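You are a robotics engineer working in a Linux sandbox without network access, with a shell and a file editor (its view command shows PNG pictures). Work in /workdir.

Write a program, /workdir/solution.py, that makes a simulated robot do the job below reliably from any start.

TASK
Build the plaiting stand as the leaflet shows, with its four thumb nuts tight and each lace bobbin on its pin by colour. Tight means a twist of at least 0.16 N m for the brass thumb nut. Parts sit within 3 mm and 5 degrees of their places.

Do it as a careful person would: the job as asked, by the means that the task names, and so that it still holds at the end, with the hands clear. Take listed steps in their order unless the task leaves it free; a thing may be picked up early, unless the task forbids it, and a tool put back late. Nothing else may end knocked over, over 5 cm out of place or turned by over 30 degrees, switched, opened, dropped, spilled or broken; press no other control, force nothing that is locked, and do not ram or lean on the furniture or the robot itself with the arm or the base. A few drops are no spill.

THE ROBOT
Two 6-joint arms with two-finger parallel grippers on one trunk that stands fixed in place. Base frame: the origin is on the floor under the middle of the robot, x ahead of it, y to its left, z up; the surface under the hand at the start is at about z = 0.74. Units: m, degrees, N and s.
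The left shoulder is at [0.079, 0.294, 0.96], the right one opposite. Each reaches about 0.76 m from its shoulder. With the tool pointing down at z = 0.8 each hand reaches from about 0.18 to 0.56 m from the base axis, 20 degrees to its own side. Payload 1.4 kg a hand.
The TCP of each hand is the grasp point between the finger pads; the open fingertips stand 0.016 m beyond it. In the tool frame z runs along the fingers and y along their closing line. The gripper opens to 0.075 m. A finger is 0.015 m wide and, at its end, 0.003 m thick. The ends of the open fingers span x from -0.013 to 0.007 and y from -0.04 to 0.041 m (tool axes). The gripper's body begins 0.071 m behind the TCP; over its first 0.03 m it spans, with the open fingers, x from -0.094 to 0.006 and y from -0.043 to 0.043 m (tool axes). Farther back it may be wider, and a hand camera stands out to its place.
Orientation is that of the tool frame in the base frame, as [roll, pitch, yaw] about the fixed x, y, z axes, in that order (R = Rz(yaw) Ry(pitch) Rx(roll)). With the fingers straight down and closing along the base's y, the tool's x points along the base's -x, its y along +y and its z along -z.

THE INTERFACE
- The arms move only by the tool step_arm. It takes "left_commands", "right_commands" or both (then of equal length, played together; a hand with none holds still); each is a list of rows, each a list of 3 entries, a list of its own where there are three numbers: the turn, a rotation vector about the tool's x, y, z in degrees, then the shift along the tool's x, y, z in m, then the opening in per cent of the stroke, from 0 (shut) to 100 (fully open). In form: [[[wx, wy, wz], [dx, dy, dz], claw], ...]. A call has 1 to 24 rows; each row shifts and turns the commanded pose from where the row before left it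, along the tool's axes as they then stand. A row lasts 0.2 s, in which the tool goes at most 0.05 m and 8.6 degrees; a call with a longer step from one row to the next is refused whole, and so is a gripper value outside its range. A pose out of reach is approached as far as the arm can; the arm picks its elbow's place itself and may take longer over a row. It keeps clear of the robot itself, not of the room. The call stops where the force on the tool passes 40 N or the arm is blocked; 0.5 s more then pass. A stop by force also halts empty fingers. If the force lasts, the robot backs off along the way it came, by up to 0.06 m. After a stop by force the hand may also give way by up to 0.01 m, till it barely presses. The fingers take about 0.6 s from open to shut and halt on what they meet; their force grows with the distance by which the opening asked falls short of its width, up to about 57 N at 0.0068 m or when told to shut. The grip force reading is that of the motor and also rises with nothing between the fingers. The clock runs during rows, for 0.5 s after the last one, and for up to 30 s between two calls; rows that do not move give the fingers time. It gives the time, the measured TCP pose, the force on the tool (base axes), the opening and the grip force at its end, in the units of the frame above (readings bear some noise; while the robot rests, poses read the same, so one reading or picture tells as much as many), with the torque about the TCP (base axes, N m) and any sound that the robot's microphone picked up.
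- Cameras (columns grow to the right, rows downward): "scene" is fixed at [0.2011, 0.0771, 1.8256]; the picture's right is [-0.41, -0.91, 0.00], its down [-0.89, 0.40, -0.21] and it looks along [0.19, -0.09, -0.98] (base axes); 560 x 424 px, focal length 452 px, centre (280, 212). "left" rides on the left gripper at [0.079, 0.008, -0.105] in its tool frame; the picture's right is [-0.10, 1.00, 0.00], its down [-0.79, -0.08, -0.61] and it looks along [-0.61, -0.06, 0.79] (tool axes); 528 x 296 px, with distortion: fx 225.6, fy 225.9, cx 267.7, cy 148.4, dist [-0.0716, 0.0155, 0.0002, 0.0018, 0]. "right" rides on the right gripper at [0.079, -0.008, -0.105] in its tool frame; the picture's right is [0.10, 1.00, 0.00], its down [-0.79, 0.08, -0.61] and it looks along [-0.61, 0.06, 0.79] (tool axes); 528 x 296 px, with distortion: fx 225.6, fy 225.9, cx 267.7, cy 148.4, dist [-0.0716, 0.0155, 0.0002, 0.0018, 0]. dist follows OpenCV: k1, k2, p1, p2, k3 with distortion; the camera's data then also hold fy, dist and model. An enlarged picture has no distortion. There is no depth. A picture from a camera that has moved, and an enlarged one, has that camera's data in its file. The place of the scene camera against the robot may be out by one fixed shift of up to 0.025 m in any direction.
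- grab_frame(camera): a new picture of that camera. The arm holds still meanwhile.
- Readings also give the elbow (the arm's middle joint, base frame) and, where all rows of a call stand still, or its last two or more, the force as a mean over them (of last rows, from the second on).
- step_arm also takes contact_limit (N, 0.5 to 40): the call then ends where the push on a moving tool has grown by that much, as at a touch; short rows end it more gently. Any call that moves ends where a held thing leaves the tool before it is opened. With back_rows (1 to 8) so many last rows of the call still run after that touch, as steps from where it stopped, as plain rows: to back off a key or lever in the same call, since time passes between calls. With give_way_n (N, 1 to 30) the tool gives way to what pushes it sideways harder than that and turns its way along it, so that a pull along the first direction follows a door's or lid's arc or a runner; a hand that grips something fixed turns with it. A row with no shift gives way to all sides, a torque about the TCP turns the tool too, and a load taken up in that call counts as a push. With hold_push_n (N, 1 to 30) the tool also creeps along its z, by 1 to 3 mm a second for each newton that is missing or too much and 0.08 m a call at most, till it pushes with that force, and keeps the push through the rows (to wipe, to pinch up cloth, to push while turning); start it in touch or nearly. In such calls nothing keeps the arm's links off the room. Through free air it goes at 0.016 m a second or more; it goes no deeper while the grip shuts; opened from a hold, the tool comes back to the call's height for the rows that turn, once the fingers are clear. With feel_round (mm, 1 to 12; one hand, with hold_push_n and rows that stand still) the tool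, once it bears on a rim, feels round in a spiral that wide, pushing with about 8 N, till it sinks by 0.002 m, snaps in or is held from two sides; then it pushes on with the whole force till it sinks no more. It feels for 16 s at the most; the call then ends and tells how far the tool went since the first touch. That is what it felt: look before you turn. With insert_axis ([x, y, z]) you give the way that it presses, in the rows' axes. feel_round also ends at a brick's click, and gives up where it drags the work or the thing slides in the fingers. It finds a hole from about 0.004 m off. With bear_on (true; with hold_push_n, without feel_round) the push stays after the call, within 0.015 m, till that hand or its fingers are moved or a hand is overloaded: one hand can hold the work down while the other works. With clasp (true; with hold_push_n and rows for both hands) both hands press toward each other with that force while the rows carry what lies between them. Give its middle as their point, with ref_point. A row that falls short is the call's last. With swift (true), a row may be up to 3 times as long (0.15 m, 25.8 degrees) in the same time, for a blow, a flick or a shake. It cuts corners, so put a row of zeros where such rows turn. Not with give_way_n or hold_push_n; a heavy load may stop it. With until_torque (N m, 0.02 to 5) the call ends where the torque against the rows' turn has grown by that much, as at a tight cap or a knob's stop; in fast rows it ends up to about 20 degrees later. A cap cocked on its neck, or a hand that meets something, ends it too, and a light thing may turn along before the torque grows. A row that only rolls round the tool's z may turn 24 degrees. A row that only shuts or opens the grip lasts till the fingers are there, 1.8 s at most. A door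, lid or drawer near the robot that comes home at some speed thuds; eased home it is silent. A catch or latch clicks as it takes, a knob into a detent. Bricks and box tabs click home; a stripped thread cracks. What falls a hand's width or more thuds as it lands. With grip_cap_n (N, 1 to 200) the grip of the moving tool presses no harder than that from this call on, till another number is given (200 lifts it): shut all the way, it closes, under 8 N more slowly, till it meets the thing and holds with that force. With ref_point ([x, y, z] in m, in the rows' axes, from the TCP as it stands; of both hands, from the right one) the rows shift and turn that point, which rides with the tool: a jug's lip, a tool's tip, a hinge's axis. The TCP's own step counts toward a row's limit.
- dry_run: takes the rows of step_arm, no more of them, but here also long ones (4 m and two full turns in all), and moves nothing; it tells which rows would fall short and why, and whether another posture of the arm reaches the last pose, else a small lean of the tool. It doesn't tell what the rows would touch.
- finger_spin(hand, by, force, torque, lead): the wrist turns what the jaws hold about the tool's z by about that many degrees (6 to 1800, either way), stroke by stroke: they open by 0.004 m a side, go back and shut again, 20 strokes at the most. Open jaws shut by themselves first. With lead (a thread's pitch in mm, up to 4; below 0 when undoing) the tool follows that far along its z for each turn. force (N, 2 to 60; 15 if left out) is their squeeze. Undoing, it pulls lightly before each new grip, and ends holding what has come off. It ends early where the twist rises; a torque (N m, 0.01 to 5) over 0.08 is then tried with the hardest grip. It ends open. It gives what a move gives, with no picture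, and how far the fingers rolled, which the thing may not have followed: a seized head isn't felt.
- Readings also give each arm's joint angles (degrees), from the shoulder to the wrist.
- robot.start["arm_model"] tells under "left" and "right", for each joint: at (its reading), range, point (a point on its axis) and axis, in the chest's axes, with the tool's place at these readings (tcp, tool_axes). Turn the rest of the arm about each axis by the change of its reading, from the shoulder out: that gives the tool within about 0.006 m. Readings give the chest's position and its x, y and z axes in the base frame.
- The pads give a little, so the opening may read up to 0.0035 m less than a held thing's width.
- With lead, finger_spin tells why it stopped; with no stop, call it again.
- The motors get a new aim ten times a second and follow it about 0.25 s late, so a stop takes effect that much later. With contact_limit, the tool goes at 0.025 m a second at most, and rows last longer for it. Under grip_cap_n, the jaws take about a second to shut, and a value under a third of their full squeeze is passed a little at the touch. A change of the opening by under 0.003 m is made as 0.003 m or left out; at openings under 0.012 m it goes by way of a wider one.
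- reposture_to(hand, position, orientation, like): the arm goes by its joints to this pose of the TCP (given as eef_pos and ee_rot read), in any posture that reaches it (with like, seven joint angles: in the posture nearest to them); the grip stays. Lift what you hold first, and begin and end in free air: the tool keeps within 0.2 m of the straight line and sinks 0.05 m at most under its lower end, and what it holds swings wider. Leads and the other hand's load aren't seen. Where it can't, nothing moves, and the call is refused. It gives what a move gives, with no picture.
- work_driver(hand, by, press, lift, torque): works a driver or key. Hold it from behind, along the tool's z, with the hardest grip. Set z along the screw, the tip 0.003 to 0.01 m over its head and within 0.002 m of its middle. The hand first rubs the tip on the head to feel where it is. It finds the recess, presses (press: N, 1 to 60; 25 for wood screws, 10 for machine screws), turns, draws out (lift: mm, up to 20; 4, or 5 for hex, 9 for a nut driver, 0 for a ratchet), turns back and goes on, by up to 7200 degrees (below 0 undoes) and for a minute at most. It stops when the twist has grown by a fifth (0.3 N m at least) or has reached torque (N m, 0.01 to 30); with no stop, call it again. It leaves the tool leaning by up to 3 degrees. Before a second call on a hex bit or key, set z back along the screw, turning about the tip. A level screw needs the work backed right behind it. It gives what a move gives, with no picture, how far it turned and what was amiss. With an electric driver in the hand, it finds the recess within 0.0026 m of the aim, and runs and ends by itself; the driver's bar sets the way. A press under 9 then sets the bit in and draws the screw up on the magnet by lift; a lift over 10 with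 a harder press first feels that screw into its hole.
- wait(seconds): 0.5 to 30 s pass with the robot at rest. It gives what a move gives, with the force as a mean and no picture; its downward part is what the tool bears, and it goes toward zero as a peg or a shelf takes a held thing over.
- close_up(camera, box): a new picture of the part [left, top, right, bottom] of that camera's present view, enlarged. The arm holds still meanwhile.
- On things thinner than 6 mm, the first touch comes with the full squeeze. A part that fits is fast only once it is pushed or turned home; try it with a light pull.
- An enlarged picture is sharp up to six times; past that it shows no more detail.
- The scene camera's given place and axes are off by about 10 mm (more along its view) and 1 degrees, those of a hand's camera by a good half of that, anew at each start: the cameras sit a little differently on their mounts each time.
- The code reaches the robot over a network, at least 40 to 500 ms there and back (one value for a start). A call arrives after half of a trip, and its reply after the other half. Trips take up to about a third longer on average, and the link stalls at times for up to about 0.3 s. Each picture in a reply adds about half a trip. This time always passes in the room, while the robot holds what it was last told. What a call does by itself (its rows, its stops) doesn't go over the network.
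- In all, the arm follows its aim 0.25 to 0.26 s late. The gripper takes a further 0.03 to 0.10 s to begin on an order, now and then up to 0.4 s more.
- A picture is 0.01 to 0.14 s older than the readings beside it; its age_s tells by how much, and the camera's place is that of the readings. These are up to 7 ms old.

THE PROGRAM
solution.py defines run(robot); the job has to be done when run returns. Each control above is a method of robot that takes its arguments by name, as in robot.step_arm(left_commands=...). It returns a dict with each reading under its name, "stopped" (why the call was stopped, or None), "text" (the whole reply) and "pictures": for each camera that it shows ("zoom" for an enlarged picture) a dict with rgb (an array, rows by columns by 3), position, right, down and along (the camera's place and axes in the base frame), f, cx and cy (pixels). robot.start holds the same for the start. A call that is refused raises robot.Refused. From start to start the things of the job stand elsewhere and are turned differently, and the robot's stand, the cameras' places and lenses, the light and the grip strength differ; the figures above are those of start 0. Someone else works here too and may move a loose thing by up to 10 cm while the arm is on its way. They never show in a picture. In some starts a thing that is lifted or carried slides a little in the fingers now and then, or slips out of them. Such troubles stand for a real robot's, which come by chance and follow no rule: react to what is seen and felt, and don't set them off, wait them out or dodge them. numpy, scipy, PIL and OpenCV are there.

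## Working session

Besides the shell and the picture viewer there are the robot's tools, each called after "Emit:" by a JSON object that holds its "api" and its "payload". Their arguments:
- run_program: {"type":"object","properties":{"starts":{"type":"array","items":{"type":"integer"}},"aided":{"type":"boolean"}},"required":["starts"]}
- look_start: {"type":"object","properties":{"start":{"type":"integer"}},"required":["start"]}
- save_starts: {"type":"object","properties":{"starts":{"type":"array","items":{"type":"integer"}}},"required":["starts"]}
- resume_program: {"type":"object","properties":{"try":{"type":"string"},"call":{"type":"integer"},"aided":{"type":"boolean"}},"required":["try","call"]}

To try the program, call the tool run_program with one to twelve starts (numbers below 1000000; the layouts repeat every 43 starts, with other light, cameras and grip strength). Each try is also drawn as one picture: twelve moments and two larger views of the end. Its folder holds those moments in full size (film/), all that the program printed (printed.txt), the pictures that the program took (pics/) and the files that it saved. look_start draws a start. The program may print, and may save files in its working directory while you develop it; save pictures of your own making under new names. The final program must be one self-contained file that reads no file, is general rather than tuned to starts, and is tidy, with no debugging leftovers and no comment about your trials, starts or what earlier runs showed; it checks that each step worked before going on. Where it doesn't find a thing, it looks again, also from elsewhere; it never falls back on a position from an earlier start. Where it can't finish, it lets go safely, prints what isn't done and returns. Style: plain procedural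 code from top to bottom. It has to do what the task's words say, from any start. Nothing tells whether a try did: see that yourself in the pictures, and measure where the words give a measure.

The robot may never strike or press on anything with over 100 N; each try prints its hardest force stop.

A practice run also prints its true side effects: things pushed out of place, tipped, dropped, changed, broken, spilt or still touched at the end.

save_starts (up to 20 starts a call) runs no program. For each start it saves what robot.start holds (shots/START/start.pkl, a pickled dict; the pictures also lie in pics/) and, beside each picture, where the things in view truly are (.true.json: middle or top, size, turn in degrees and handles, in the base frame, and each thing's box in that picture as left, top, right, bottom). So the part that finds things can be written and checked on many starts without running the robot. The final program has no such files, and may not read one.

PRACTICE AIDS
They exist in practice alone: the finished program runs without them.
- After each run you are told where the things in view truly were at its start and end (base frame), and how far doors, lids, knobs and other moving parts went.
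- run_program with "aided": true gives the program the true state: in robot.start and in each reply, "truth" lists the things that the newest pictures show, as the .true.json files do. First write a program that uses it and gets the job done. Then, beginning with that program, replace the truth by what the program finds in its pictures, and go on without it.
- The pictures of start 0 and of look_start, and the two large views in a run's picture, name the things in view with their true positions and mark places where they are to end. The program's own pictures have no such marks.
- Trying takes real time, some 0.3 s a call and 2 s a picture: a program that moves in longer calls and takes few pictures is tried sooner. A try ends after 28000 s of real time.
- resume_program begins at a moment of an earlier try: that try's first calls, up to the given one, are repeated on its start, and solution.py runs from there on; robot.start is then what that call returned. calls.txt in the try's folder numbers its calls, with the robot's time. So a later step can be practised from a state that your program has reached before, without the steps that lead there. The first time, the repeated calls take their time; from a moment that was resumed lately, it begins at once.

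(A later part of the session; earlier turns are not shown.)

```bash
cd /workdir/src; cat b_vision.py c_shapes.py
```

```text
# ---------------------------------------------------------------- shapes
# A shape is a list of pieces (form, weight, numbers). Pieces with a weight are looked for as edges
# in pictures; rods, boxes and hulls are solid, and hide what lies behind them.

def ring(r, z, x=0, y=0, w=1.0):
    return [("ring", w, x * MM, y * MM, z * MM, r * MM)]


def rod(r, z0, z1, x=0, y=0, w=1.0):
    return [("rod", w, x * MM, y * MM, z0 * MM, z1 * MM, r * MM)]


def edge(a, b, w=1.0):
    return [("edge", w, np.array(a) * MM, np.array(b) * MM)]


def frame(hx, hy, z, x=0, y=0, w=1.0):
    c = [(x + hx, y + hy, z), (x - hx, y + hy, z), (x - hx, y - hy, z), (x + hx, y - hy, z)]
    return sum((edge(c[i], c[i - 1], w) for i in range(4)), [])


def box(hx, hy, z0, z1, x=0, y=0):
    return [("box", 0, x * MM, y * MM, z0 * MM, z1 * MM, hx * MM, hy * MM)]


def hull(points):
    return [("hull", 0, np.unique(ConvexHull(np.array(points) * MM).equations.round(6), axis=0))]


def outline(shape, eye, step):
    """Points along the shape's edges as seen from eye, with their directions and weights."""
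    P, D, W = [], [], []
    for form, w, *a in shape:
        if not w:
            continue
        if form == "ring":
            x, y, z, r = a
            n = max(8, int(2 * np.pi * r / step))
            t = (np.arange(n) + 0.5) * 2 * np.pi / n
            P.append(np.column_stack([x + r * np.cos(t), y + r * np.sin(t), np.full(n, z)]))
            D.append(np.column_stack([-np.sin(t), np.cos(t), 0 * t]))
        elif form == "edge":
            span = a[1] - a[0]
            n = max(1, int(length(span) / step))
            P.append(a[0] + np.outer(np.arange(1, n + 1) / (n + 1), span))
            D.append(np.tile(span / length(span), (n, 1)))
        else:
            x, y, z0, z1, r = a
            v = eye - [x, y, z0]
            n = max(1, int((z1 - z0) * length(v[:2]) / length(v) / step))
            t = np.arctan2(v[1], v[0]) + np.repeat([-1, 1], n) * np.arccos(r / max(r, length(v[:2])))
            z = np.tile(z0 + (z1 - z0) * np.arange(1, n + 1) / (n + 1), 2)
            P.append(np.column_stack([x + r * np.cos(t), y + r * np.sin(t), z]))
            D.append(np.tile(UP, (2 * n, 1)))
        W.append(np.full(len(P[-1]), w))
    return np.vstack(P), np.vstack(D), np.concatenate(W)


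def hidden(shape, eye, P, grow):
    """Which of the points P the shape's solids, grown a little, hide from eye."""
    out = np.zeros(len(P), bool)
    d = eye - P + 1e-9
    for form, _, *a in shape:
        if form == "hull":
            rate = d @ a[0][:, :3].T
            t = (grow - a[0][:, 3] - P @ a[0][:, :3].T) / rate
            lo, hi = np.where(rate < 0, t, 0).max(1), np.where(rate > 0, t, 1).min(1)
        elif form in ("rod", "box"):
            q = P - [a[0], a[1], 0]
            ends = [((a[2] - grow - q[:, 2]) / d[:, 2], (a[3] + grow - q[:, 2]) / d[:, 2])]
            if form == "box":
                ends += [((-a[4 + k] - grow - q[:, k]) / d[:, k], (a[4 + k] + grow - q[:, k]) / d[:, k]) for k in (0, 1)]
            else:
                flat = (d[:, :2] ** 2).sum(1)
                mid = -(q[:, :2] * d[:, :2]).sum(1) / flat
                half = np.sqrt(np.maximum(mid ** 2 - ((q[:, :2] ** 2).sum(1) - (a[4] + grow) ** 2) / flat, 0))
                ends.append((mid - half, mid + half))
            lo, hi = np.min(ends, 1).max(0), np.max(ends, 1).min(0)
        else:
            continue
        out |= np.minimum(hi, 1) > np.maximum(lo, 0)
    return out


# ---------------------------------------------------------------- pictures and edge fitting

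def stated_pose(picture):
    u, _, v = np.linalg.svd(np.column_stack([picture["right"], picture["down"], picture["along"]]))
    return pose(u @ v, picture["position"])


def snap(hand, target, width):
    """An enlarged picture that shows about width metres round the point target."""
    arm = ARM[hand]
    p = act(inv(camera(hand)), target)
    xy = p[:2] / max(p[2], 0.02)
    lens = arm.lens
    r2 = min(xy @ xy, 2.0)
    middle = xy * (1 + lens["dist"][0] * r2 + lens["dist"][1] * r2 * r2) * lens["f"] + [lens["cx"], lens["cy"]]
    size = np.array(lens["rgb"].shape[1::-1], float)
    half = size / 2 * np.clip(width / max(p[2], 0.02) * lens["f"] / size[0], 1 / 6, 1)
    middle = np.clip(middle, half, size - half)
    corners = np.round(np.r_[middle - half, middle + half]).astype(int).tolist()
    for _ in range(4):
        got = S.robot.close_up(camera=hand, box=corners)["pictures"]["zoom"]
        before, arm.read = tool(hand), joints(hand, stated_pose(got) @ inv(arm.given_mount))
        if length(gap(tool(hand), before)[:3]) < 0.6 * MM:
            break
        log("   still moving", hand, (gap(tool(hand), before)[:3] / MM).round(1))  #DBG
    hands = [(gripper(round(ARM[h].gap, 3)), tool(h)) for h in ARM]
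    return Record(img=got["rgb"].astype(np.float32), f=got["f"], c=np.array([got["cx"], got["cy"]]) - 0.5,
                  hand=hand, read=arm.read.copy(), eye=camera(hand), hands=hands, fields={})


def pixels(pic, P):
    Q = act(inv(pic.eye), P)
    return Q[..., :2] / np.maximum(Q[..., 2:], 1e-3) * pic.f + pic.c


def inside(pic, uv, rim=3):
    return ((uv > rim) & (uv < np.array(pic.img.shape[1::-1]) - 1 - rim)).all(-1)


def sample(img, uv):
    flat = np.asarray(uv, np.float32).reshape(-1, 2)
    padded = np.vstack([flat, np.zeros((-len(flat) % 256, 2), np.float32)])
    out = cv2.remap(img, padded.reshape(-1, 256, 2), None, cv2.INTER_LINEAR, borderMode=cv2.BORDER_REPLICATE)
    return out.reshape(len(padded), -1)[:len(flat)].reshape(*uv.shape[:-1], -1)


def unhidden(pic, X, others):
    ok = np.ones(len(X), bool)
    for shape, T in others:
        back = inv(T)
        ok[ok] = ~hidden(shape, act(back, pic.eye[:3, 3]), act(back, X[ok]), 0.7 * MM)
    return ok


def visible(shape, T, pic, spacing, others, rim=3):
    """The shape's edge points that the picture shows: places, pixels, normals and weights."""
    eye = act(inv(T), pic.eye[:3, 3])
    P, D, W = outline(shape, eye, spacing * length(eye) / pic.f)
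    X = act(T, P)
    uv = pixels(pic, X)
    ok = inside(pic, uv, rim)
    ok[ok] = ~hidden(shape, eye, P[ok], -0.15 * MM)
    ok[ok] = unhidden(pic, X[ok], others)
    t = pixels(pic, X[ok] + 1e-4 * D[ok] @ T[:3, :3].T) - uv[ok]
    n = np.column_stack([-t[:, 1], t[:, 0]]) / (np.linalg.norm(t, axis=1)[:, None] + 1e-9)
    return X[ok], uv[ok], n, W[ok]


def edge_field(pic, blur):
    """Local edge direction as a doubled angle, of about unit size on clear edges."""
    if blur not in pic.fields:
        g = cv2.GaussianBlur(pic.img, (0, 0), 0.8)
        gx, gy = cv2.Sobel(g, -1, 1, 0) / 8, cv2.Sobel(g, -1, 0, 1) / 8
        xx, yy, xy = (gx * gx).sum(2), (gy * gy).sum(2), (gx * gy).sum(2)
        F = np.dstack([xx - yy, 2 * xy]) / (xx + yy + (1.5 + 0.03 * g.mean(2)) ** 2)[..., None]
        F = cv2.GaussianBlur(F, (0, 0), blur) * np.sqrt(1 + 0.4 * blur ** 2)
        F /= np.maximum(1, np.linalg.norm(F, axis=2))[..., None]
        F[[0, -1]] = F[:, [0, -1]] = 0
        pic.fields[blur] = F.astype(np.float32)
    return pic.fields[blur]


def grid(half, step, a=(1, 0, 0), b=(0, 1, 0)):
    k = np.arange(-int(half / step), int(half / step) + 1) * step
    return (k[:, None, None] * np.array(a, float) + k[None, :, None] * np.array(b, float)).reshape(-1, 3)


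def scan(shape, T, pic, shifts, blur, others=(), spacing=6):
    """How well the outline lies on the picture's edges, for each shift of the pose T."""
    X, _, n, W = visible(shape, T, pic, spacing, others, -20)
    if len(X) < 8:
        return np.zeros(len(shifts))
    want = np.column_stack([n[:, 0] ** 2 - n[:, 1] ** 2, 2 * n[:, 0] * n[:, 1]]) * (W / W.sum())[:, None]
    Q = act(inv(pic.eye), X).astype(np.float32)[None] + (shifts @ pic.eye[:3, :3]).astype(np.float32)[:, None]
    got = sample(edge_field(pic, blur), Q[..., :2] / Q[..., 2:] * np.float32(pic.f) + pic.c.astype(np.float32))
    return got.reshape(len(shifts), -1) @ want.ravel().astype(np.float32)


def find_edges(pic, uv, n, reach):
    """For each point: how far along its normal the best edge lies, and how clear that is."""
    k = np.arange(-int(reach) - 3, int(reach) + 4)
    along = np.array([-1.5, 0, 1.5])[:, None] * np.column_stack([n[:, 1], -n[:, 0]])[:, None, None]
    P = sample(pic.img, uv[:, None, None] + k[:, None, None] * n[:, None, None] + along).mean(2)
    level = P.mean((1, 2), keepdims=True) + 1
    P = level / 1.6 * (P / level) ** 1.6    # nearer to linear light, in which blur does not shift an edge
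    g = np.linalg.norm(2 * (P[:, 3:-1] - P[:, 1:-3]) + P[:, 4:] - P[:, :-4], axis=2) / 8
    k, a, b, c = k[3:-3], g[:, :-2], g[:, 1:-1], g[:, 2:]
    score = np.where((b >= a) & (b > c), np.sqrt(b) * np.exp(-(k / reach) ** 2), 0)
    i, j = np.arange(len(uv)), score.argmax(1)
    a, b, c = a[i, j], b[i, j], c[i, j]
    clear = b * b / (b * b + (1.5 + 0.02 * level.ravel()) ** 2)
    return k[j] + np.clip(0.5 * (a - c) / np.minimum(a - 2 * b + c, -1e-6), -0.5, 0.5), clear * (score[i, j] > 0)


def fit(shape, T, pics, doubt, reaches=(6, 4, 3, 2), others=(), prior=None):
    """Moves the pose T till the outline lies on the pictures' edges.

    doubt is how far, in mm and degrees along and about the base axes, the pose may be from prior.
    Returns the pose and the share of the outline that was found."""
    prior = T if prior is None else prior
    trust = np.diag((np.asarray(doubt) * np.repeat([MM, DEG], 3)) ** -2.0)
    for reach in reaches:
        J, miss, weight, total = [], [], [], 0.0
        for pic in pics:
            X, uv, n, W = visible(shape, T, pic, 4, list(others) + pic.hands)
            if len(X):
                off, clear = find_edges(pic, uv, n, reach)
                Q = act(inv(pic.eye), X)
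                g = np.column_stack([n, -(n * Q[:, :2]).sum(1) / Q[:, 2]]) * (pic.f / Q[:, 2:]) @ pic.eye[:3, :3].T
                J.append(np.hstack([g, np.cross(X - T[:3, 3], g)]))
                miss.append(off)
                weight.append(W * clear)
                total += W.sum()
        if total < 8:
            return T, 0.0
        J, miss, weight, d = np.vstack(J), np.concatenate(miss), np.concatenate(weight), np.zeros(6)
        pull = trust @ gap(prior, T)
        for scale in np.maximum(reach / np.array([1, 1.5, 2, 3, 3]), 1.0):
            w = weight / (1 + ((miss - J @ d) / scale) ** 2) ** 2 / (1.5 * scale) ** 2
            d = np.linalg.solve(J.T @ (J * w[:, None]) + trust, J.T @ (w * miss) + pull)
        T = nudge(T, d)
    return T, float(weight @ np.exp(-0.5 * (miss - J @ d) ** 2) / total)


def peaks(scores, shifts, count, apart):
    """The best shifts that lie at least apart from each other."""
    scores, out = scores.copy(), []
    for _ in range(count):
        i = scores.argmax()
        if scores[i] <= 0:
            break
        out.append((float(scores[i]), shifts[i]))
        scores[np.linalg.norm(shifts - shifts[i], axis=1) < apart] = 0
    return out


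def locate(shape, T, pics, doubt, reach, others=()):
    """Searches reach metres round the pose T across the first picture, then fits in all."""
    pic = pics[0]
    ray = T[:3, 3] - pic.eye[:3, 3]
    pixel = length(ray) / pic.f
    a = np.cross(ray, pic.eye[:3, 1])
    a /= length(a)
    blur = 2.0 if reach < 50 * pixel else 3.0
    shifts = grid(reach, max(blur * pixel, reach / 30), a, np.cross(ray, a) / length(ray))
    scores = scan(shape, T, pic, shifts, blur, list(others) + pic.hands)
    best = T, 0.0
    for score, d in peaks(scores, shifts, 3, 6 * pixel):
        if score > 0.7 * scores.max():
            got = fit(shape, shift(*d) @ T, pics, doubt, (10, 7, 5, 3, 2, 2), others)
            best = max(best, got, key=lambda g: g[1])
    return best


def colour(pic, X, others=()):
    """The median colour at those of the points X that the picture shows."""
    uv = pixels(pic, X)
    ok = inside(pic, uv) & unhidden(pic, X, list(others) + pic.hands)
    return np.median(sample(pic.img, uv[ok]), axis=0) + 1 if ok.sum() > 2 else None


# ---------------------------------------------------------------- the gripper

TIP = np.array([7, 0, 16]) * MM    # midway between the fingertips' corners
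FINGER = [(16, -6, 2.6), (-12, -32, 7.6), (-35, -60, 17.3), (-56, -94, 28), (-70, -94, 28)]   # z, far x, thickness


def gripper_blocks(opening):
    """Fingers and body, each as 2 x 2 x 2 corners in the tool frame, in mm."""
    blocks = [[[[(x, side * (opening / MM / 2 + y), z) for x in (7, far)] for y in (0, thick)]
               for z, far, thick in FINGER[i:i + 2]] for i in range(len(FINGER) - 1) for side in (1, -1)]
    return np.array(blocks + [[[[(x, y, z) for x in (7, -94)] for y in (-48, 48)] for z in (-66, -101)]])


@functools.lru_cache(None)
def gripper(opening):
    return sum((hull(block.reshape(8, 3)) for block in gripper_blocks(opening)), rod(32, -200, -101, -44))


@functools.lru_cache(None)
def gripper_balls(opening):
    """Balls (x, y, z, radius) that cover the hand and its camera."""
    balls = [(-44, 0, z, 34) for z in (-110, -135, -160, -185)] + [(x, 0, -118, 9) for x in (5, 20, 35, 50, 65)]
    balls += [(86, y, -114, 19) for y in (-8, 8)]
    for block in gripper_blocks(opening):
        step = 4 if block[0, 0, 0, 2] > 0 else 10
        counts = [int(np.abs(np.diff(block, axis=k)).max() / step) + 2 for k in range(3)]
        a, b, c = (np.linspace([1, 0], [0, 1], n) for n in counts)
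        lattice = np.einsum("ai,bj,ck,ijkd->abcd", a, b, c, block)
        skin = np.ones(counts, bool)
        skin[1:-1, 1:-1, 1:-1] = False
        balls += [(*p, 0) for p in lattice[skin]]
    return np.array(balls) * MM


def fingertips(opening):
    shape = []
    for side in (1, -1):
        corners = [(7, 12.0, -22), (7, 7.6, -11.6), (7, 2.6, 16), (7, 0.43, 16), (-6.2, 0.43, 16), (-20.1, 0.43, 0)]
        corners = [(x, side * (opening / MM / 2 + y), z) for x, y, z in corners]
        for a, b in zip(corners, corners[1:]):
            shape += edge(a, b, 1.0 if a[2] != b[2] else 4.0)
    return shape


# ---------------------------------------------------------------- the parts

TABLE_Z, BOARD_Z, FOOT_Z = 0.740, 0.754, 0.7847
CORNERS = [(34, 34), (-34, 34), (-34, -34), (34, -34)]
PINS = [(72 * np.cos(a * DEG), 72 * np.sin(a * DEG)) for a in np.arange(22.5, 360, 45)]
PIN_COLOURS = ["teal", "orange", "orange", "red", "red", "black", "black", "teal"]   # the label is at -x


def pin(r, tip, z0, z1, x=0, y=0, w=1.0):
    return rod(r, z0, z1 - 1.5, x, y, w=0.3 * w) + rod(tip, z0, z1, x, y, w=0) + ring(tip, z1, x, y, w=2 * w)


def leg(z=0.0, x=0, y=0):
    """A leg whose lower shoulder is at the height z."""
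    shape = (box(9, 9, z, z + 100, x, y) + frame(8.9, 8.9, z + 100, x, y) + frame(9, 9, z, x, y)
             + pin(2.95, 2.05, z + 100, z + 124, x, y) + box(6, 6, z - 13, z, x, y))
    for a, b in itertools.product((8.9, -8.9), repeat=2):
        shape += edge((x + a, y + b, z), (x + a, y + b, z + 100), w=0.4)
    return shape


def bobbin():
    shape = rod(12.3, -14.1, 14.1, w=0.6)
    for end in (1, -1):
        shape += rod(12.9, *sorted((14.1 * end, 17 * end)), w=0) + ring(12.9, 16.7 * end, w=0.6)
        shape += ring(12.9, 14.1 * end, w=0.3) + ring(10.3, 17 * end) + ring(4.5, 17 * end) + ring(3.3, 16.9 * end)
    return shape


def washer(r, bevel, hole, half):
    return (rod(r, bevel - half, half - bevel, w=0.6) + rod(r - bevel, -half, half, w=0) + ring(r, bevel - half, w=0.3)
            + ring(r - bevel, half) + ring(hole, half, w=1.5))


BARE_FOOT = (frame(74.9, 74.9, 0, w=0.5) + box(75, 75, -30, 0) + pin(4, 2.84, 0, 30.2)
             + sum((frame(6.32, 6.32, 0, x, y) for x, y in CORNERS), []))
FOOT = BARE_FOOT + frame(8.1, 34.7, 0, -62.5)
LEGS = sum((leg(0, x, y) for x, y in CORNERS), [])
RACK_YS = (78, 26, -26, -78)
RACK = frame(16, 102.5, 14) + frame(16, 102.5, 0, w=0.4) + box(16, 102.5, 0, 14)
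FULL_RACK = sum((leg(14, 0, y) for y in RACK_YS), RACK)
BOARD = box(168, 355, -14, 0, -137, 225)
WALL = box(900, 50, 0, 900, 0, -490)
SLAB = box(125, 460, 845, 895, 42)    # the robot's own front
WEIGHT = washer(19, 0.55, 4.82, 6)
NUT = washer(10, 0.5, 3.6, 6)
BOBBIN = bobbin()
TOP = (ring(83.1, 7, w=0.3) + ring(85.1, 5, w=0.3) + rod(85.1, -5, 5, w=0) + rod(83.1, -7, 7, w=0) + ring(26.15, 7)
       + sum((ring(3.6, 7, x, y, w=2) for x, y in CORNERS), []) + sum((pin(3, 2, 7, 25, x, y) for x, y in PINS), []))
GUIDE = (ring(28, 10.5, w=0.5) + ring(29, 9.5, w=0.7) + ring(12, 10.3) + rod(29, 2.5, 9.5) + rod(28, 2.5, 10.5, w=0)
         + ring(29, 2.5, w=0.4) + rod(25.5, -10.5, 2.5, w=0.6) + ring(25.5, -10.5, w=0.3))


def kind(name, count, shape, radius, half, width, grip, aside=0, square=False):
    """Sizes in mm. width is what the jaws hold, grip the height of the fingertips over the middle."""
    return Record(name=name, count=count, shape=shape, radius=radius * MM, half=half * MM, width=width * MM,
                  grip=grip * MM, aside=aside * MM, square=square)


KINDS = {k.name: k for k in (
    kind("top", 1, TOP, 85, 7, 60.5, -4, aside=54.8),
    kind("leg", 4, leg(-55.5), 9, 68.5, 18, 15, square=True),
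    kind("guide", 1, GUIDE, 29, 10.5, 58, 1.5),
    kind("weight", 2, WEIGHT, 19, 6, 38, -4.3),
    kind("bobbin", 8, BOBBIN, 12.9, 17, 25.5, -5),
    kind("nut", 4, NUT, 10, 6, 20, -4.3))}
```

```bash
cd /workdir/src; cat d_world.py e_calib.py f_find.py dbg.py build.py exp/survey.py
```

```text
# ---------------------------------------------------------------- keeping clear of things

def things(*without):
    """Shapes and poses of all that stands about, without the given parts and what the hands hold."""
    gone = without + tuple(arm.part for arm in ARM.values())
    fixed = [(SLAB + box(900, 900, 0, TABLE_Z / MM), np.eye(4))]
    fixed += [(FOOT, S.foot)] * (S.foot is not None) + [(RACK + BOARD + WALL, S.rack)] * (S.rack is not None)
    return fixed + [(p.kind.shape, p.T) for p in S.parts if not any(p is g for g in gone)]


def solids(*without):
    """The things' rods and boxes as arrays: axes, middles, half sizes and the radii round them."""
    R, middle, half, radius = [], [], [], []
    for shape, T in things(*without) + S.unexplored:
        for form, _, *a in shape:
            if form in ("rod", "box"):
                R.append(T[:3, :3])
                middle.append(act(T, (a[0], a[1], (a[2] + a[3]) / 2)))
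                half.append((a[4:] if form == "box" else [0, 0]) + [(a[3] - a[2]) / 2])
                radius.append(a[4] if form == "rod" else 0)
    return [np.array(v, np.float32) for v in (R, middle, half, radius)]


def distances(world, P):
    R, middle, half, radius = world
    q = np.abs((P.astype(np.float32) - middle[:, None]) @ R) - half[:, None]
    side = np.hypot(np.maximum(q[..., 0], 0), np.maximum(q[..., 1], 0)) + np.minimum(q[..., :2].max(2), 0) - radius[:, None]
    return np.hypot(np.maximum(side, 0), np.maximum(q[..., 2], 0)) + np.minimum(np.maximum(side, q[..., 2]), 0)


def clearance(world, balls):
    """The least room between the balls and the solids, as far as it is under 3 cm."""
    middle = balls[:, :3].mean(0)
    size = (np.linalg.norm(balls[:, :3] - middle, axis=1) + balls[:, 3]).max()
    near = distances(world, middle[None])[:, 0] < size + 0.03
    if not near.any():
        return 0.03
    return min(0.03, float((distances([v[near] for v in world], balls[:, :3]) - balls[:, 3]).min()))


def part_balls(k, T):
    rim = np.array([(np.cos(a), np.sin(a), 0) for a in np.arange(0, 360, 360 / (12 + k.radius // 0.004)) * DEG])
    P = [rim * k.radius * r + [0, 0, z] for r in (1, 0.6) for z in np.linspace(-k.half, k.half, int(k.half / 0.008) + 2)]
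    return np.pad(act(T, np.vstack(P)), ((0, 0), (0, 1)))


def room_around(hand, T, world, opening, load=np.zeros((0, 4))):
    """The clearance of the hand at the pose T, of the balls it carries, and of its forearm."""
    balls = np.vstack([gripper_balls(round(opening, 3)), load])
    balls[:, :3] = act(T, balls[:, :3])
    elbow, wrist, _ = chain(hand, joints(hand, T))
    forearm = np.pad(np.linspace(wrist, elbow, 6), ((0, 0), (0, 1)), constant_values=0.045)
    return min(clearance(world, balls), clearance(world, forearm))


def within_reach(hand, T):
    """T, drawn toward the shoulder as far as the arm needs."""
    inward = -rz(bearing(hand, T[:3, 3]))[:, 0]
    drawn = (shift(*inward * d) @ T for d in np.arange(0, 0.3, 0.005))
    return next((X for X in drawn if room(hand, X) > 2), None)


def route(hand, start, goal, opening):
    """The lowest way up, across and down that stays clear of all things, as its three stretches."""
    arm, world = ARM[hand], solids()
    load = part_balls(arm.part.kind, arm.hold) if arm.part else np.zeros((0, 4))
    free = lambda T: room_around(hand, T, world, opening, load)
    ends = [min(free(T), 0.016) - 1.5 * MM for T in (start, goal)]
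    best = -0.008, None
    for z in np.arange(min(start[2, 3], goal[2, 3]), max(start[2, 3], goal[2, 3], 0.95) + 0.15, 0.015):
        A, B = (T if z <= T[2, 3] else within_reach(hand, shift(z=z - T[2, 3]) @ T) for T in (start, goal))
        if A is None or B is None:
            break
        spare = np.inf
        for path, need in ((swing(hand, A, B, 0.015), 0.016), (line(start, A, 0.01), ends[0]), (line(B, goal, 0.01), ends[1])):
            for T in path:
                if spare > best[0]:
                    spare = min(spare, free(T) - need)
        if spare > best[0]:
            best = spare, (A, B)
        if spare >= 0:
            break
    return best[1]


def travel(hand, goal, opening=None):
    """Takes the hand to the pose goal on a clear way."""
    arm, start = ARM[hand], tool(hand)
    opening = arm.opening if opening is None else opening
    via = route(hand, start, goal, arm.gap if arm.part else max(opening, arm.gap))
    if via is None:
        raise Trouble(f"no clear way for the {hand} hand")
    A, B = via
    step = 0.025 if arm.part else 0.04
    ways = [[start] + line(start, A, 0.01), [A] + swing(hand, A, B, 0.01), [B] + line(B, goal, 0.01)]
    path = sum((eased(hand, way, step) for way in ways if length(gap(way[0], way[-1])) > 1e-6), []) + [goal]
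    if drive(hand, path, opening) or length(gap(tool(hand), goal)[:3]) > 0.015:
        raise Trouble(f"the {hand} hand did not get through")


def take_turn(hand):
    """Parks the other hand, so that this one has the table to itself."""
    other = OTHER[hand]
    rest = tool_pose([0.24, 0.385 * SIDE[other], 1.0], 0, 5)
    if length(gap(tool(other), rest)[:3]) > 0.02:
        travel(other, rest, STROKE)


# ---------------------------------------------------------------- looking at a place

def view_pose(hand, target, yaw, tilt, distance, rise=16.0):
    """A tool pose whose camera sees target from distance, rise degrees clear of the fingertips."""
    T = tool_pose(np.zeros(3), yaw, tilt)
    eye = T @ ARM[hand].mount
    ray = eye[:3, :3] @ [0, -np.sin(rise * DEG), np.cos(rise * DEG)]
    return shift(*(target - distance * ray - eye[:3, 3])) @ T


def go_and_see(target, distance, hands=tuple(SIDE), aside=0, slant=0, without=()):
    """Brings a camera to see target, as nearly as can be from the side and at the slant asked for."""
    world, cover, options = solids(), things(*without), []
    for hand, turned, tilt, farther in itertools.product(hands, range(-90, 91, 15), range(-10, 51, 10), (0, 0.03, 0.06, 0.1)):
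        T = view_pose(hand, target, bearing(hand, target) + turned, tilt, distance + farther)
        if room(hand, T) > 4:
            cost = abs(turned - aside) / 4 + abs(tilt - slant) + 300 * farther + 50 * length(target - ARM[hand].base)
            options.append((cost, hand, T))
    for _, hand, T in sorted(options, key=lambda o: o[0]):
        eye = Record(eye=T @ ARM[hand].mount)
        if unhidden(eye, target + grid(0.01, 0.01) + 3 * MM * UP, cover).mean() > 0.7:
            if room_around(hand, T, world, STROKE) > 0.02:
                take_turn(hand)
                travel(hand, T, STROKE)
                return hand
    raise Trouble("a place cannot be seen")


# ---------------------------------------------------------------- calibrating the arms on the foot

def begin(robot):
    S.robot, S.parts, S.foot, S.rack = robot, [], None, None
    S.unexplored = [(box(600, 900, 0, 895, 700) + box(900, 50, 0, 1600, 0, -555), np.eye(4))]
    for hand in SIDE:
        base = np.array(robot.start["arm_model"][hand]["point"][0]) * [1, 1, 0] + robot.start["chest position"]
        ARM[hand] = Record(base=base, offset=np.zeros(6), opening=STROKE, part=None, views=[], tips=[],
                           lens=robot.start["pictures"][hand])
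    note(robot.start)
    for hand, arm in ARM.items():
        arm.mount = arm.given_mount = inv(tool(hand)) @ stated_pose(arm.lens)
        arm.aim = arm.read.copy()


def adjust():
    """Joint offsets, camera mounts and the foot's place that best explain all views of foot and fingers."""
    spread = np.r_[np.tile([1, 1.5, 2.5, 2.5, 2, 3, 4 * MM, 4 * MM, 4 * MM, 0.5 * DEG, 0.5 * DEG, 0.5 * DEG], 2),
                   0.1, 0.1, 1.0]

    def unpack(x):
        x = x * spread
        for hand, own in zip(SIDE, (x[:12], x[12:24])):
            ARM[hand].offset = own[:6]
            ARM[hand].mount = ARM[hand].given_mount @ nudge(np.eye(4), own[6:])
        return nudge(S.foot, np.r_[x[24:26], 0, 0, 0, x[26]])

    def misses(x):
        foot = unpack(x)
        seen = [gap(forward(hand, read + arm.offset) @ arm.mount @ X, foot) / np.repeat([MM, 0.2 * DEG], 3)
                for hand, arm in ARM.items() for read, X, _ in arm.views]
        seen += [(act(arm.mount, tip) - TIP) / (0.5 * MM) for arm in ARM.values() for tip in arm.tips]
        return np.concatenate([x] + [m / np.sqrt(np.sqrt(1 + m @ m / 12)) for m in seen])

    S.foot = unpack(least_squares(misses, np.zeros(27), max_nfev=15).x)


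def view_fingers(hand):
    """Finds the fingertips in their camera's picture, for the calibration."""
    arm, T = ARM[hand], tool(hand)
    pic = snap(hand, T[:3, 3], 0.13)
    pic.img, pic.hands = 255 * (pic.img / 255) ** 0.6, []
    far = T[:3, 3] - pic.eye[:3, 3]
    seen, share = max((locate(fingertips(arm.gap), shift(*far * k) @ T, [pic], [6, 6, 6, 0.4, 0.4, 0.4], 0.015)
                       for k in (-0.06, -0.03, 0, 0.03, 0.06)), key=lambda g: g[1])
    log("fingers", hand, round(share, 2), np.round(act(inv(T) @ seen, TIP) / MM - TIP / MM, 1))  #DBG
    show("fingers", [pic], [(fingertips(arm.gap), seen)])  #DBG
    if share > 0.7:
        arm.tips.append(act(inv(pic.eye) @ seen, TIP))


def search_foot(pic):
    """The foot's pose in a wide picture, if it is there."""
    found = []
    centre = pic.eye[:3, 3] + pic.eye[:3, :3] @ [0, -0.2, 1] * 0.3
    for x, y, yaw, z in itertools.product((-0.07, 0.07), (-0.14, 0, 0.14), range(0, 90, 6), (-0.015, 0.015)):
        T, shifts = pose(rz(yaw), (centre[0] + x, centre[1] + y, FOOT_Z + z)), grid(0.07, 0.005)
        scores = scan(BARE_FOOT, T, pic, shifts, 3.0, spacing=7)
        found.append((scores.max(), shift(*shifts[scores.argmax()]) @ T))
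    best = None, 0.0
    for _, T in sorted(found, key=lambda f: -f[0])[:8]:
        best = max(best, fit(BARE_FOOT, T, [pic], [20, 20, 20, 4, 4, 6], (10, 8, 6, 4, 3, 3, 2)), key=lambda g: g[1])
    log("search_foot", best[1])  #DBG
    return best[0] if best[1] > 0.7 else None


def add_view(hand, pic, seen):
    ARM[hand].views.append((pic.read, inv(pic.eye) @ seen, pic))
    adjust()


def find_foot():
    for x, y in ((0.47, 0.07), (0.42, 0.15), (0.45, -0.05), (0.55, 0.1), (0.35, 0.05), (0.5, 0.25), (0.45, -0.2)):
        target = np.array([x, y, FOOT_Z])
        hand = go_and_see(target, 0.32, slant=10)
        pic = snap(hand, target, 0.5)
        seen = search_foot(pic)
        if seen is not None:
            S.foot = pose(rz(heading(seen[:3, 0])), [*seen[:2, 3], FOOT_Z])
            return add_view(hand, pic, seen)
    raise Trouble("the stand's foot is not to be found")


def view_foot(hand):
    """Fits the foot in a new picture and, if it is clear, adds that view to the calibration."""
    reach = 0.02 if ARM[hand].views else 0.05
    pic = snap(hand, S.foot[:3, 3], 0.26 + 2 * reach)
    best = S.foot, 0.0
    for yaw, far in itertools.product((0, -5, 5), (0, -0.05, 0.05)):
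        start = nudge(S.foot, np.r_[(S.foot[:3, 3] - pic.eye[:3, 3]) * far, 0, 0, yaw * DEG])
        best = max(best, locate(BARE_FOOT, start, [pic], [20, 20, 20, 5, 5, 5], reach), key=lambda g: g[1])
        if best[1] > 0.85:
            break
    log("view_foot", hand, round(best[1], 2), np.round(gap(best[0], S.foot) / np.repeat([MM, DEG], 3), 1))  #DBG
    show("foot", [pic], [(BARE_FOOT, best[0])])  #DBG
    if best[1] > 0.72:
        add_view(hand, pic, best[0])


def label_side():
    """By how much the foot's frame has to be turned for the white label to lie toward -x."""
    patch = np.array([(-62.5 + x, y, 0) for x in (-6, 6) for y in range(-32, 33, 4)]) * MM
    brightness = []
    for quarter in range(4):
        seen = [colour(pic, act(pic.eye @ X @ pose(rz(90 * quarter)), patch)) for arm in ARM.values() for _, X, pic in arm.views]
        brightness.append(np.median([c.min() for c in seen if c is not None] or [0]))
    log("label", brightness)  #DBG
    if max(brightness) < 1.5 * sorted(brightness)[-2]:
        raise Trouble("the foot's label is not to be seen")
    return pose(rz(90 * np.argmax(brightness)))


def calibrate():
    find_foot()
    for hand in SIDE:
        for aside, slant, distance in ((0, 15, 0.3), (50, 5, 0.25), (45, 35, 0.32), (0, 35, 0.26), (-45, 35, 0.32),
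                                       (-50, 5, 0.25), (0, 0, 0.22)):
            go_and_see(S.foot[:3, 3], distance, [hand], aside, slant)
            view_foot(hand)
            if len(ARM[hand].tips) < 3:
                view_fingers(hand)
        if len(ARM[hand].views) < 3:
            raise Trouble(f"the {hand} camera does not see the foot well")
    adjust()
    for hand, arm in ARM.items(): log(hand, "rms", np.sqrt(np.mean([(gap(forward(hand, r + arm.offset) @ arm.mount @ X, S.foot) / np.repeat([MM, DEG], 3)) ** 2 for r, X, _ in arm.views], 0)).round(2))  #DBG
    S.foot = S.foot @ label_side()
    for arm in ARM.values(): arm.views = []  #DBG
    log("foot", S.foot[:3, 3], heading(S.foot[:3, 0]))  #DBG
    for hand in SIDE: log(hand, ARM[hand].offset.round(2), (gap(ARM[hand].mount, ARM[hand].given_mount) / np.repeat([MM, DEG], 3)).round(2), [((act(ARM[hand].mount, t) - TIP) / MM).round(1) for t in ARM[hand].tips])  #DBG


# ---------------------------------------------------------------- finding the parts

def floor_under(p):
    """The height of the table, or of the board, at p."""
    x, y, _ = act(inv(S.rack), p) / MM
    return BOARD_Z if abs(x + 137) < 168 and abs(y - 225) < 355 else TABLE_Z


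def rest_height(k, R):
    return k.half * abs(R[2, 2]) + k.radius * np.hypot(R[0, 2], R[1, 2])


def attitudes(k, upset):
    """The ways in which a part may lie: upright, or else every other way."""
    if k.name == "top":
        return [rz(yaw) @ ry(slope) for yaw in range(0, 90, 6) for slope in ((-15, 15) if upset else (0,))]
    if not upset:
        return [np.eye(3)]
    if k.name == "leg":
        return [rz(yaw) @ ry(90) for yaw in range(0, 360, 6)]
    tilted = [rz(yaw) @ ry(slope) for yaw in range(0, 360, 45) for slope in (22, 45)]
    lying = [rz(yaw) @ ry(90) for yaw in range(0, 360 if k.name == "guide" else 180, 15)]
    return tilted + lying + [ry(180)] * (k.name == "guide")


def on_ray(pic, p, z):
    eye = pic.eye[:3, 3]
    return eye + (p - eye) * (z - eye[2]) / (p[2] - eye[2])


def candidates(shape, pic, poses, centre, reach, others, count):
    """The best places for a shape within reach of centre, for each of poses (axes, height)."""
    found, cells = [], grid(reach + 0.035, 0.07) + [centre[0], centre[1], 0]
    shifts = grid(0.036, 1.5 * length(centre - pic.eye[:3, 3]) / pic.f + 0.5 * MM)
    for R, z in poses:
        for cell in (cells + z * UP)[inside(pic, pixels(pic, cells + z * UP), -40)]:
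            scores = scan(shape, pose(R, cell), pic, shifts, 1.6, (), 5)
            found += [(score, pose(R, cell + d)) for score, d in peaks(scores, shifts, 2, 0.015)]
    kept = []
    for score, T in sorted(found, key=lambda f: -f[0]):
        if score > 0.25 and len(kept) < count and sum(length(T[:3, 3] - X[:3, 3]) < 0.012 for X in kept) < 2:
            if inside(pic, pixels(pic, T[:3, 3]), 10) and unhidden(pic, T[None, :3, 3], others + pic.hands)[0]:
                kept.append(T)
    return kept


def circle(T, r, z):
    a = np.arange(0, 360, 15) * DEG
    return act(T, np.column_stack([r * np.cos(a), r * np.sin(a), z + 0 * a]))
import os, pickle, time  #DBG
np.set_printoptions(precision=4, suppress=True, linewidth=200)  #DBG
SHOWN = [0]  #DBG
def log(*a):  #DBG
    with open("log.txt", "a") as f: print(*a, file=f)  #DBG
def overlay(pic, items, others=(), scale=1):  #DBG
    im = cv2.resize(np.clip(pic.img, 0, 255).astype(np.uint8), None, fx=scale, fy=scale, interpolation=cv2.INTER_CUBIC)  #DBG
    for k, (m, T) in enumerate(items):  #DBG
        rest = [it for j, it in enumerate(items) if j != k]  #DBG
        for u, v in visible(m, T, pic, 5, rest + list(others) + pic.hands)[1]:  #DBG
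            cv2.circle(im, (int(((u + .5) * scale - .5) * 16), int(((v + .5) * scale - .5) * 16)), 8, [(0, 255, 255), (255, 0, 255), (0, 255, 0)][k % 3], -1, cv2.LINE_AA, 4)  #DBG
    return im  #DBG
def show(tag, pics, items, others=()):  #DBG
    os.makedirs("dbg", exist_ok=True); SHOWN[0] += 1  #DBG
    cv2.imwrite(f"dbg/{SHOWN[0]:03d}_{tag}.jpg", np.hstack([overlay(p, items, others) for p in pics])[..., ::-1], [cv2.IMWRITE_JPEG_QUALITY, 90])  #DBG
    pickle.dump(dict(pics=[{**vars(p), "img": p.img.astype(np.uint8), "fields": {}} for p in pics], items=items, others=list(others)), open(f"dbg/{SHOWN[0]:03d}_{tag}.pkl", "wb"))  #DBG
    log(f"   [{SHOWN[0]:03d}_{tag} t={S.reply['time_s']}]")  #DBG
class Counted:  #DBG
    def __init__(self, robot, n=0): self.robot, self.n, self.start, self.Refused = robot, n, robot.start, robot.Refused  #DBG
    def __getattr__(self, name):  #DBG
        def call(**k):  #DBG
            self.n += 1; return getattr(self.robot, name)(**k)  #DBG
        return call  #DBG
def checkpoint(name):  #DBG
    os.makedirs("ck", exist_ok=True); note(S.robot.wait(seconds=0.5))  #DBG
    keep = {k: v for k, v in vars(S).items() if k not in ("robot", "pics")}  #DBG
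    pickle.dump((keep, ARM), open(f"ck/{S.robot.n}_{name}.pkl", "wb")); log(f"== checkpoint {name}: call {S.robot.n} t={S.reply['time_s']}")  #DBG
def restore(robot):  #DBG
    if "arm_model" in robot.start and robot.start["time_s"] == 0: return False  #DBG
    import glob  #DBG
    for f in sorted(glob.glob("/workdir/runs/*/ck/*.pkl"), key=os.path.getmtime, reverse=True):  #DBG
        keep, arms = pickle.load(open(f, "rb"))  #DBG
        if abs(keep["reply"]["time_s"] - robot.start["time_s"]) < 0.35 and np.allclose([keep["reply"][h + "_eef_pos"] for h in SIDE], [robot.start[h + "_eef_pos"] for h in SIDE], atol=4e-4):  #DBG
            vars(S).update(keep); ARM.update(arms); S.robot = Counted(robot, int(os.path.basename(f).split("_")[0])); S.pics = []  #DBG
            for p in S.parts: p.kind = KINDS[p.kind.name]  #DBG
            note(robot.start); log("restored", f); return True  #DBG
    raise RuntimeError("no checkpoint for this moment")  #DBG
import sys,glob,os
os.chdir('/workdir/src')
files=sorted(glob.glob('[a-z]_*.py'))
final='final' in sys.argv
src=''.join(open(f).read() for f in files)
extra=[a for a in sys.argv[1:] if a.endswith('.py')]
if final: src=''.join(l for l in src.splitlines(True) if '#DBG' not in l)
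else: src+='\n\n'+open('dbg.py').read()+''.join('\n\n'+open(e).read() for e in extra)
compile(src,'solution.py','exec')
open('/workdir/solution.py','w').write(src)
if not final: open('/workdir/dev/sol.py','w').write(src)
print(len(src.splitlines()),'lines')
def run(robot):
    begin(Counted(robot))
    calibrate()
    pics=[]
    for y,x in ((-0.38,0.02),(-0.38,-0.15),(-0.19,-0.15),(-0.19,0.02),(0,-0.15),(0.19,-0.15),(0.19,0.03),(0.38,0.02),(0.38,-0.15)):
        target=np.array([S.foot[0,3]+x,S.foot[1,3]+y,BOARD_Z])
        hand=go_and_see(target,0.3)
        pics.append(snap(hand,target,0.42))
    show('survey',pics,[])
    hand=go_and_see(np.array([S.foot[0,3]+0.22,S.foot[1,3]-0.1,0.8]),0.35,slant=30)
    show('leaflet',[snap(hand,np.array([S.foot[0,3]+0.22,S.foot[1,3]-0.1,0.8]),0.35)],[])
    checkpoint('survey')
    if 'slab' in os.environ or True:
        for yaw,tilt in ((0,0),(90,0),(-90,0),(60,0)):
            out=[]
            for x in np.arange(0.16,0.32,0.02):
                T=tool_pose([x,-0.12,0.775],yaw,tilt)
                if room('right',T)<0: out.append('-'); continue
                A=forward('right',ARM['right'].read); B=tool_pose([0.35,-0.12,0.95],yaw,tilt); C=tool_pose([0.35,-0.12,0.775],yaw,tilt)
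                r=robot.dry_run(right_commands=[row(A,B,.04),row(B,C,.04),row(C,T,.04)])
                out.append(f"{x:.2f}:{'short' in r['text']}:{room_around('right',T,solids_slab(),.04)/MM:.0f}")
                if 'short' in r['text']: last=r['text']
            print(yaw,out)
        print(last,list(r))
def solids_slab():
    u,S.unexplored=S.unexplored,[]; w=solids(); S.unexplored=u; return [v[:1] for v in w]
```

```bash
cd /workdir; cat dev/t2.py; ls runs; ls dev; ls runs/010_start4 runs/010_start4/dbg runs/010_start4/ck; cat runs/010_start4/log.txt | tail -20
```

```text
from shapefit import *
import glob,json,sys
def truth(s):
    seen={}
    for f in glob.glob(f'/workdir/shots/{s}/pics/*.true.json'):
        d=json.load(open(f))
        for t in (d if isinstance(d,list) else d.get('things',d)): seen[(t['name'],tuple(t['centre']))]=t
    return list(seen.values())
if __name__=='__main__':
  for s in map(int,sys.argv[1:]):
    keep,arms=pickle.load(open(glob.glob(f'/workdir/runs/010_start{s}/ck/*')[0],'rb')); ARM.update(arms); vars(S).update(keep)
    pics=loadpics(f'/workdir/runs/010_start{s}/dbg/021_survey.pkl'); tr=truth(s)
    bias=S.foot[:3,3]-np.r_[[t for t in tr if 'foot' in t['name']][0]['centre'][:2],FOOT_Z]
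    t0=time.time(); res=[]
    for pic in pics:
        for T in candidates(FULL_RACK,pic,[(rz(y),BOARD_Z) for y in (-3,0,3)],S.foot[:3,3]+[.1,-.22,0],.08,[],2):
            res.append(fit(FULL_RACK,T,[pic],[10,10,4,.5,.5,3],(6,4,3,2)))
    print('rack',[(round(q,2),T[:3,3].round(3).tolist()) for T,q in sorted(res,key=lambda r:-r[1])[:4]],time.time()-t0)
    for k in KINDS.values():
        if k.name=='leg': continue
        t0=time.time(); res=[]
        for i,pic in enumerate(pics):
            c=on_ray(pic,act(pic.eye,[(264-pic.c[0])/pic.f,(148-pic.c[1])/pic.f,1]),BOARD_Z)
            for T in candidates(k.shape,pic,[(R,BOARD_Z+k.half+(0.014 if k.name=='top' else 0)) for R in attitudes(k,False)],c,.25,[],2*k.count+2):
                T,q=fit(k.shape,T,[pic],[15,15,15,2,2,3],(4,3,2,2))
                near=min(tr,key=lambda t:length(T[:2,3]-bias[:2]-t['centre'][:2])); d=T[:3,3]-bias-near['centre']
                col=colour(pic,circle(T,k.radius*.6,k.half))
                res.append((round(q,2),i,near['name'][:10] if length(d[:2])<.02 else '-',(d/MM).round().astype(int).tolist() if length(d[:2])<.02 else (T[:3,3]/MM).round().astype(int).tolist(),None if col is None else col.astype(int).tolist()))
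        print(k.name,round(time.time()-t0,1),*[r for r in sorted(res,key=lambda r:-r[0])[:k.count*2+4]],sep='\n  ' if len(sys.argv)==2 else ' ')
002_start1
003_start1
004_start1
005_start0
005_start1
005_start13
006_start13
006_start17
006_start9
007_start17
007_start19
008_start19
009_start17
010_start11
010_start19
010_start2
010_start3
010_start4
010_start6
010_start7
__pycache__
an1.py
an2.py
kin.py
kin0.py
m1.py
m2.py
m3.py
m4.py
m5.py
m6.py
m7.py
m8.py
m9.py
mont.py
mot.py
plot.py
shapefit.py
sheet.py
sol.py
t1.py
t2.py
util.py
vis.py
runs/010_start4:
calls.txt
ck
dbg
film
film.png
pics
printed.txt
solution.py

runs/010_start4/ck:
61_survey.pkl

runs/010_start4/dbg:
001_foot.jpg
001_foot.pkl
002_fingers.jpg
002_fingers.pkl
003_foot.jpg
003_foot.pkl
004_fingers.jpg
004_fingers.pkl
005_foot.jpg
005_foot.pkl
006_fingers.jpg
006_fingers.pkl
007_foot.jpg
007_foot.pkl
008_foot.jpg
008_foot.pkl
009_foot.jpg
009_foot.pkl
010_foot.jpg
010_foot.pkl
011_foot.jpg
011_foot.pkl
012_fingers.jpg
012_fingers.pkl
013_foot.jpg
013_foot.pkl
014_fingers.jpg
014_fingers.pkl
015_foot.jpg
015_foot.pkl
016_fingers.jpg
016_fingers.pkl
017_foot.jpg
017_foot.pkl
018_foot.jpg
018_foot.pkl
019_foot.jpg
019_foot.pkl
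020_foot.jpg
020_foot.pkl
021_survey.jpg
021_survey.pkl
022_leaflet.jpg
022_leaflet.pklcat: runs/010_start4/log.txt: No such file or directory
```

View /workdir/start0/pics/000_scene.png

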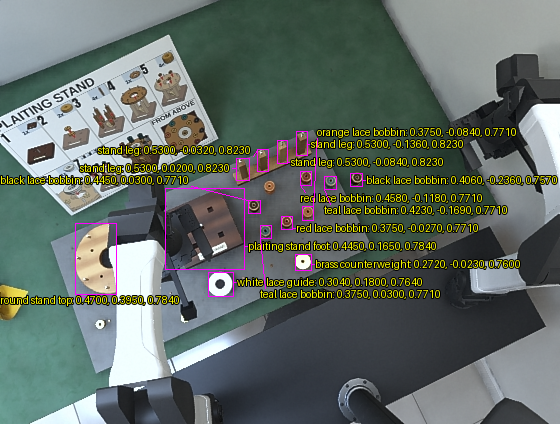

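```bash
cd /workdir; cat dev/sheet.py dev/shapefit.py; python3 dev/sheet.py /tmp/s4.png 3 1 runs/010_start4/dbg/021_survey.pkl; python3 dev/sheet.py /tmp/leaf.png 2 1.5 runs/010_start{2,3,4,6,7,11}/dbg/022_leaflet.pkl
```

```text
import sys,pickle,cv2,numpy as np
def sheet(out,files,cols=3,scale=1.0):
    ims=[]
    for f in files:
        for p in pickle.load(open(f,'rb'))['pics']: ims.append(cv2.resize(p['img'],None,fx=scale,fy=scale,interpolation=cv2.INTER_CUBIC))
    while len(ims)%cols: ims.append(0*ims[0])
    cv2.imwrite(out,np.vstack([np.hstack(ims[i:i+cols]) for i in range(0,len(ims),cols)])[...,::-1])
if __name__=='__main__': sheet(sys.argv[1],sys.argv[4:],int(sys.argv[2]),float(sys.argv[3]))
import sys,pickle; sys.path.insert(0,'/workdir/dev')
from sol import *
def loadpics(*files):
    out=[]
    for f in files:
        for p in pickle.load(open(f,'rb'))['pics']:
            r=Record(**p); r.img=r.img.astype(np.float32); r.fields={}; out.append(r)
    return out
def shapefit(fn,par,fixed,pics,T,reaches=(8,6,4,3,3,2,2,2),reach0=0.012,pd=(2,2,2,0.25,0.25,0.25),sym=True):
    """per picture pose; shared params"""
    par=dict(par); names=[k for k in par if k not in fixed]
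    Ts=[locate(fn(**par),T,[p],[10,10,10,.5,.5,.01 if sym else 5],reach0)[0] for p in pics]
    for reach in reaches:
        n=len(names); N=n+6*len(pics); H=np.zeros((N,N)); b=np.zeros(N); ssq=[]
        mean=nudge(T,np.mean([gap(t,T) for t in Ts],0))
        for i,(pic,t) in enumerate(zip(pics,Ts)):
            eye=act(inv(t),pic.eye[:3,3]); step=3*length(eye)/pic.f
            sh=fn(**par); P,D,W=outline(sh,eye,step); X=act(t,P); uv=pixels(pic,X)
            ok=inside(pic,uv)&~hidden(sh,eye,P,-0.15*MM)&unhidden(pic,X,pic.hands)
            tt=pixels(pic,X+1e-4*D@t[:3,:3].T)-uv; nn=np.column_stack([-tt[:,1],tt[:,0]]); nn/=np.linalg.norm(nn,axis=1)[:,None]+1e-9
            J=np.zeros((len(P),N))
            for j,k in enumerate(names):
                P2=outline(fn(**{**par,k:par[k]+1e-5}),eye,step)[0]
                if len(P2)==len(P): J[:,j]=((pixels(pic,act(t,P2))-uv)*nn).sum(1)/1e-5
            for j in range(6):
                d=np.zeros(6); d[j]=1e-6; J[:,n+6*i+j]=((pixels(pic,act(nudge(t,d),P))-uv)*nn).sum(1)/1e-6*(MM if j<3 else DEG)
            off,clear=find_edges(pic,uv[ok],nn[ok],reach); J=J[ok]
            w=W[ok]*clear/(1+(off/max(reach/2,1))**2)**2/max(reach/2,1)**2
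            H+=J.T@(J*w[:,None]); b+=J.T@(w*off); ssq.append(round(float((W[ok]*clear*np.exp(-.5*off**2)).sum()/W[ok].sum()),2))
            s=slice(n+6*i,n+6*i+6); tr=np.array(pd,float)**-2; H[s,s]+=np.diag(tr)
            ref=pose(rz(heading(mean[:3,0])),mean[:3,3])
            b[s]+=tr*gap(ref,t)/np.repeat([MM,DEG],3)
        H[:n,:n]+=np.eye(n)*0.3
        d=np.linalg.solve(H,b)
        for j,k in enumerate(names): par[k]+=d[j]
        Ts=[nudge(t,d[n+6*i:n+6*i+6]*np.repeat([MM,DEG],3)) for i,t in enumerate(Ts)]
    print({k:round(v,2) for k,v in par.items()},ssq); print('mean',np.round(mean[:3,3],4),round(heading(mean[:3,0]),2),'spread mm',np.round(np.std([t[:3,3] for t in Ts],0)/MM,1))
    return par,Ts
def draw(out,shape,pics,Ts,cols=2,scale=1.5):
    ims=[overlay(p,[(shape,t)],scale=scale) for p,t in zip(pics,Ts)]
    while len(ims)%cols: ims.append(0*ims[0])
    cv2.imwrite(out,np.vstack([np.hstack(ims[i:i+cols]) for i in range(0,len(ims),cols)])[...,::-1])Traceback (most recent call last):
  File "/workdir/dev/sheet.py", line 8, in <module>
    if __name__=='__main__': sheet(sys.argv[1],sys.argv[4:],int(sys.argv[2]),float(sys.argv[3]))
                             ~~~~~^^^^^^^^^^^^^^^^^^^^^^^^^^^^^^^^^^^^^^^^^^^^^^^^^^^^^^^^^^^^^^
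  File "/workdir/dev/sheet.py", line 5, in sheet
    for p in pickle.load(open(f,'rb'))['pics']: ims.append(cv2.resize(p['img'],None,fx=scale,fy=scale,interpolation=cv2.INTER_CUBIC))
                         ~~~~^^^^^^^^
FileNotFoundError: [Errno 2] No such file or directory: 'runs/010_start2/dbg/022_leaflet.pkl'
```

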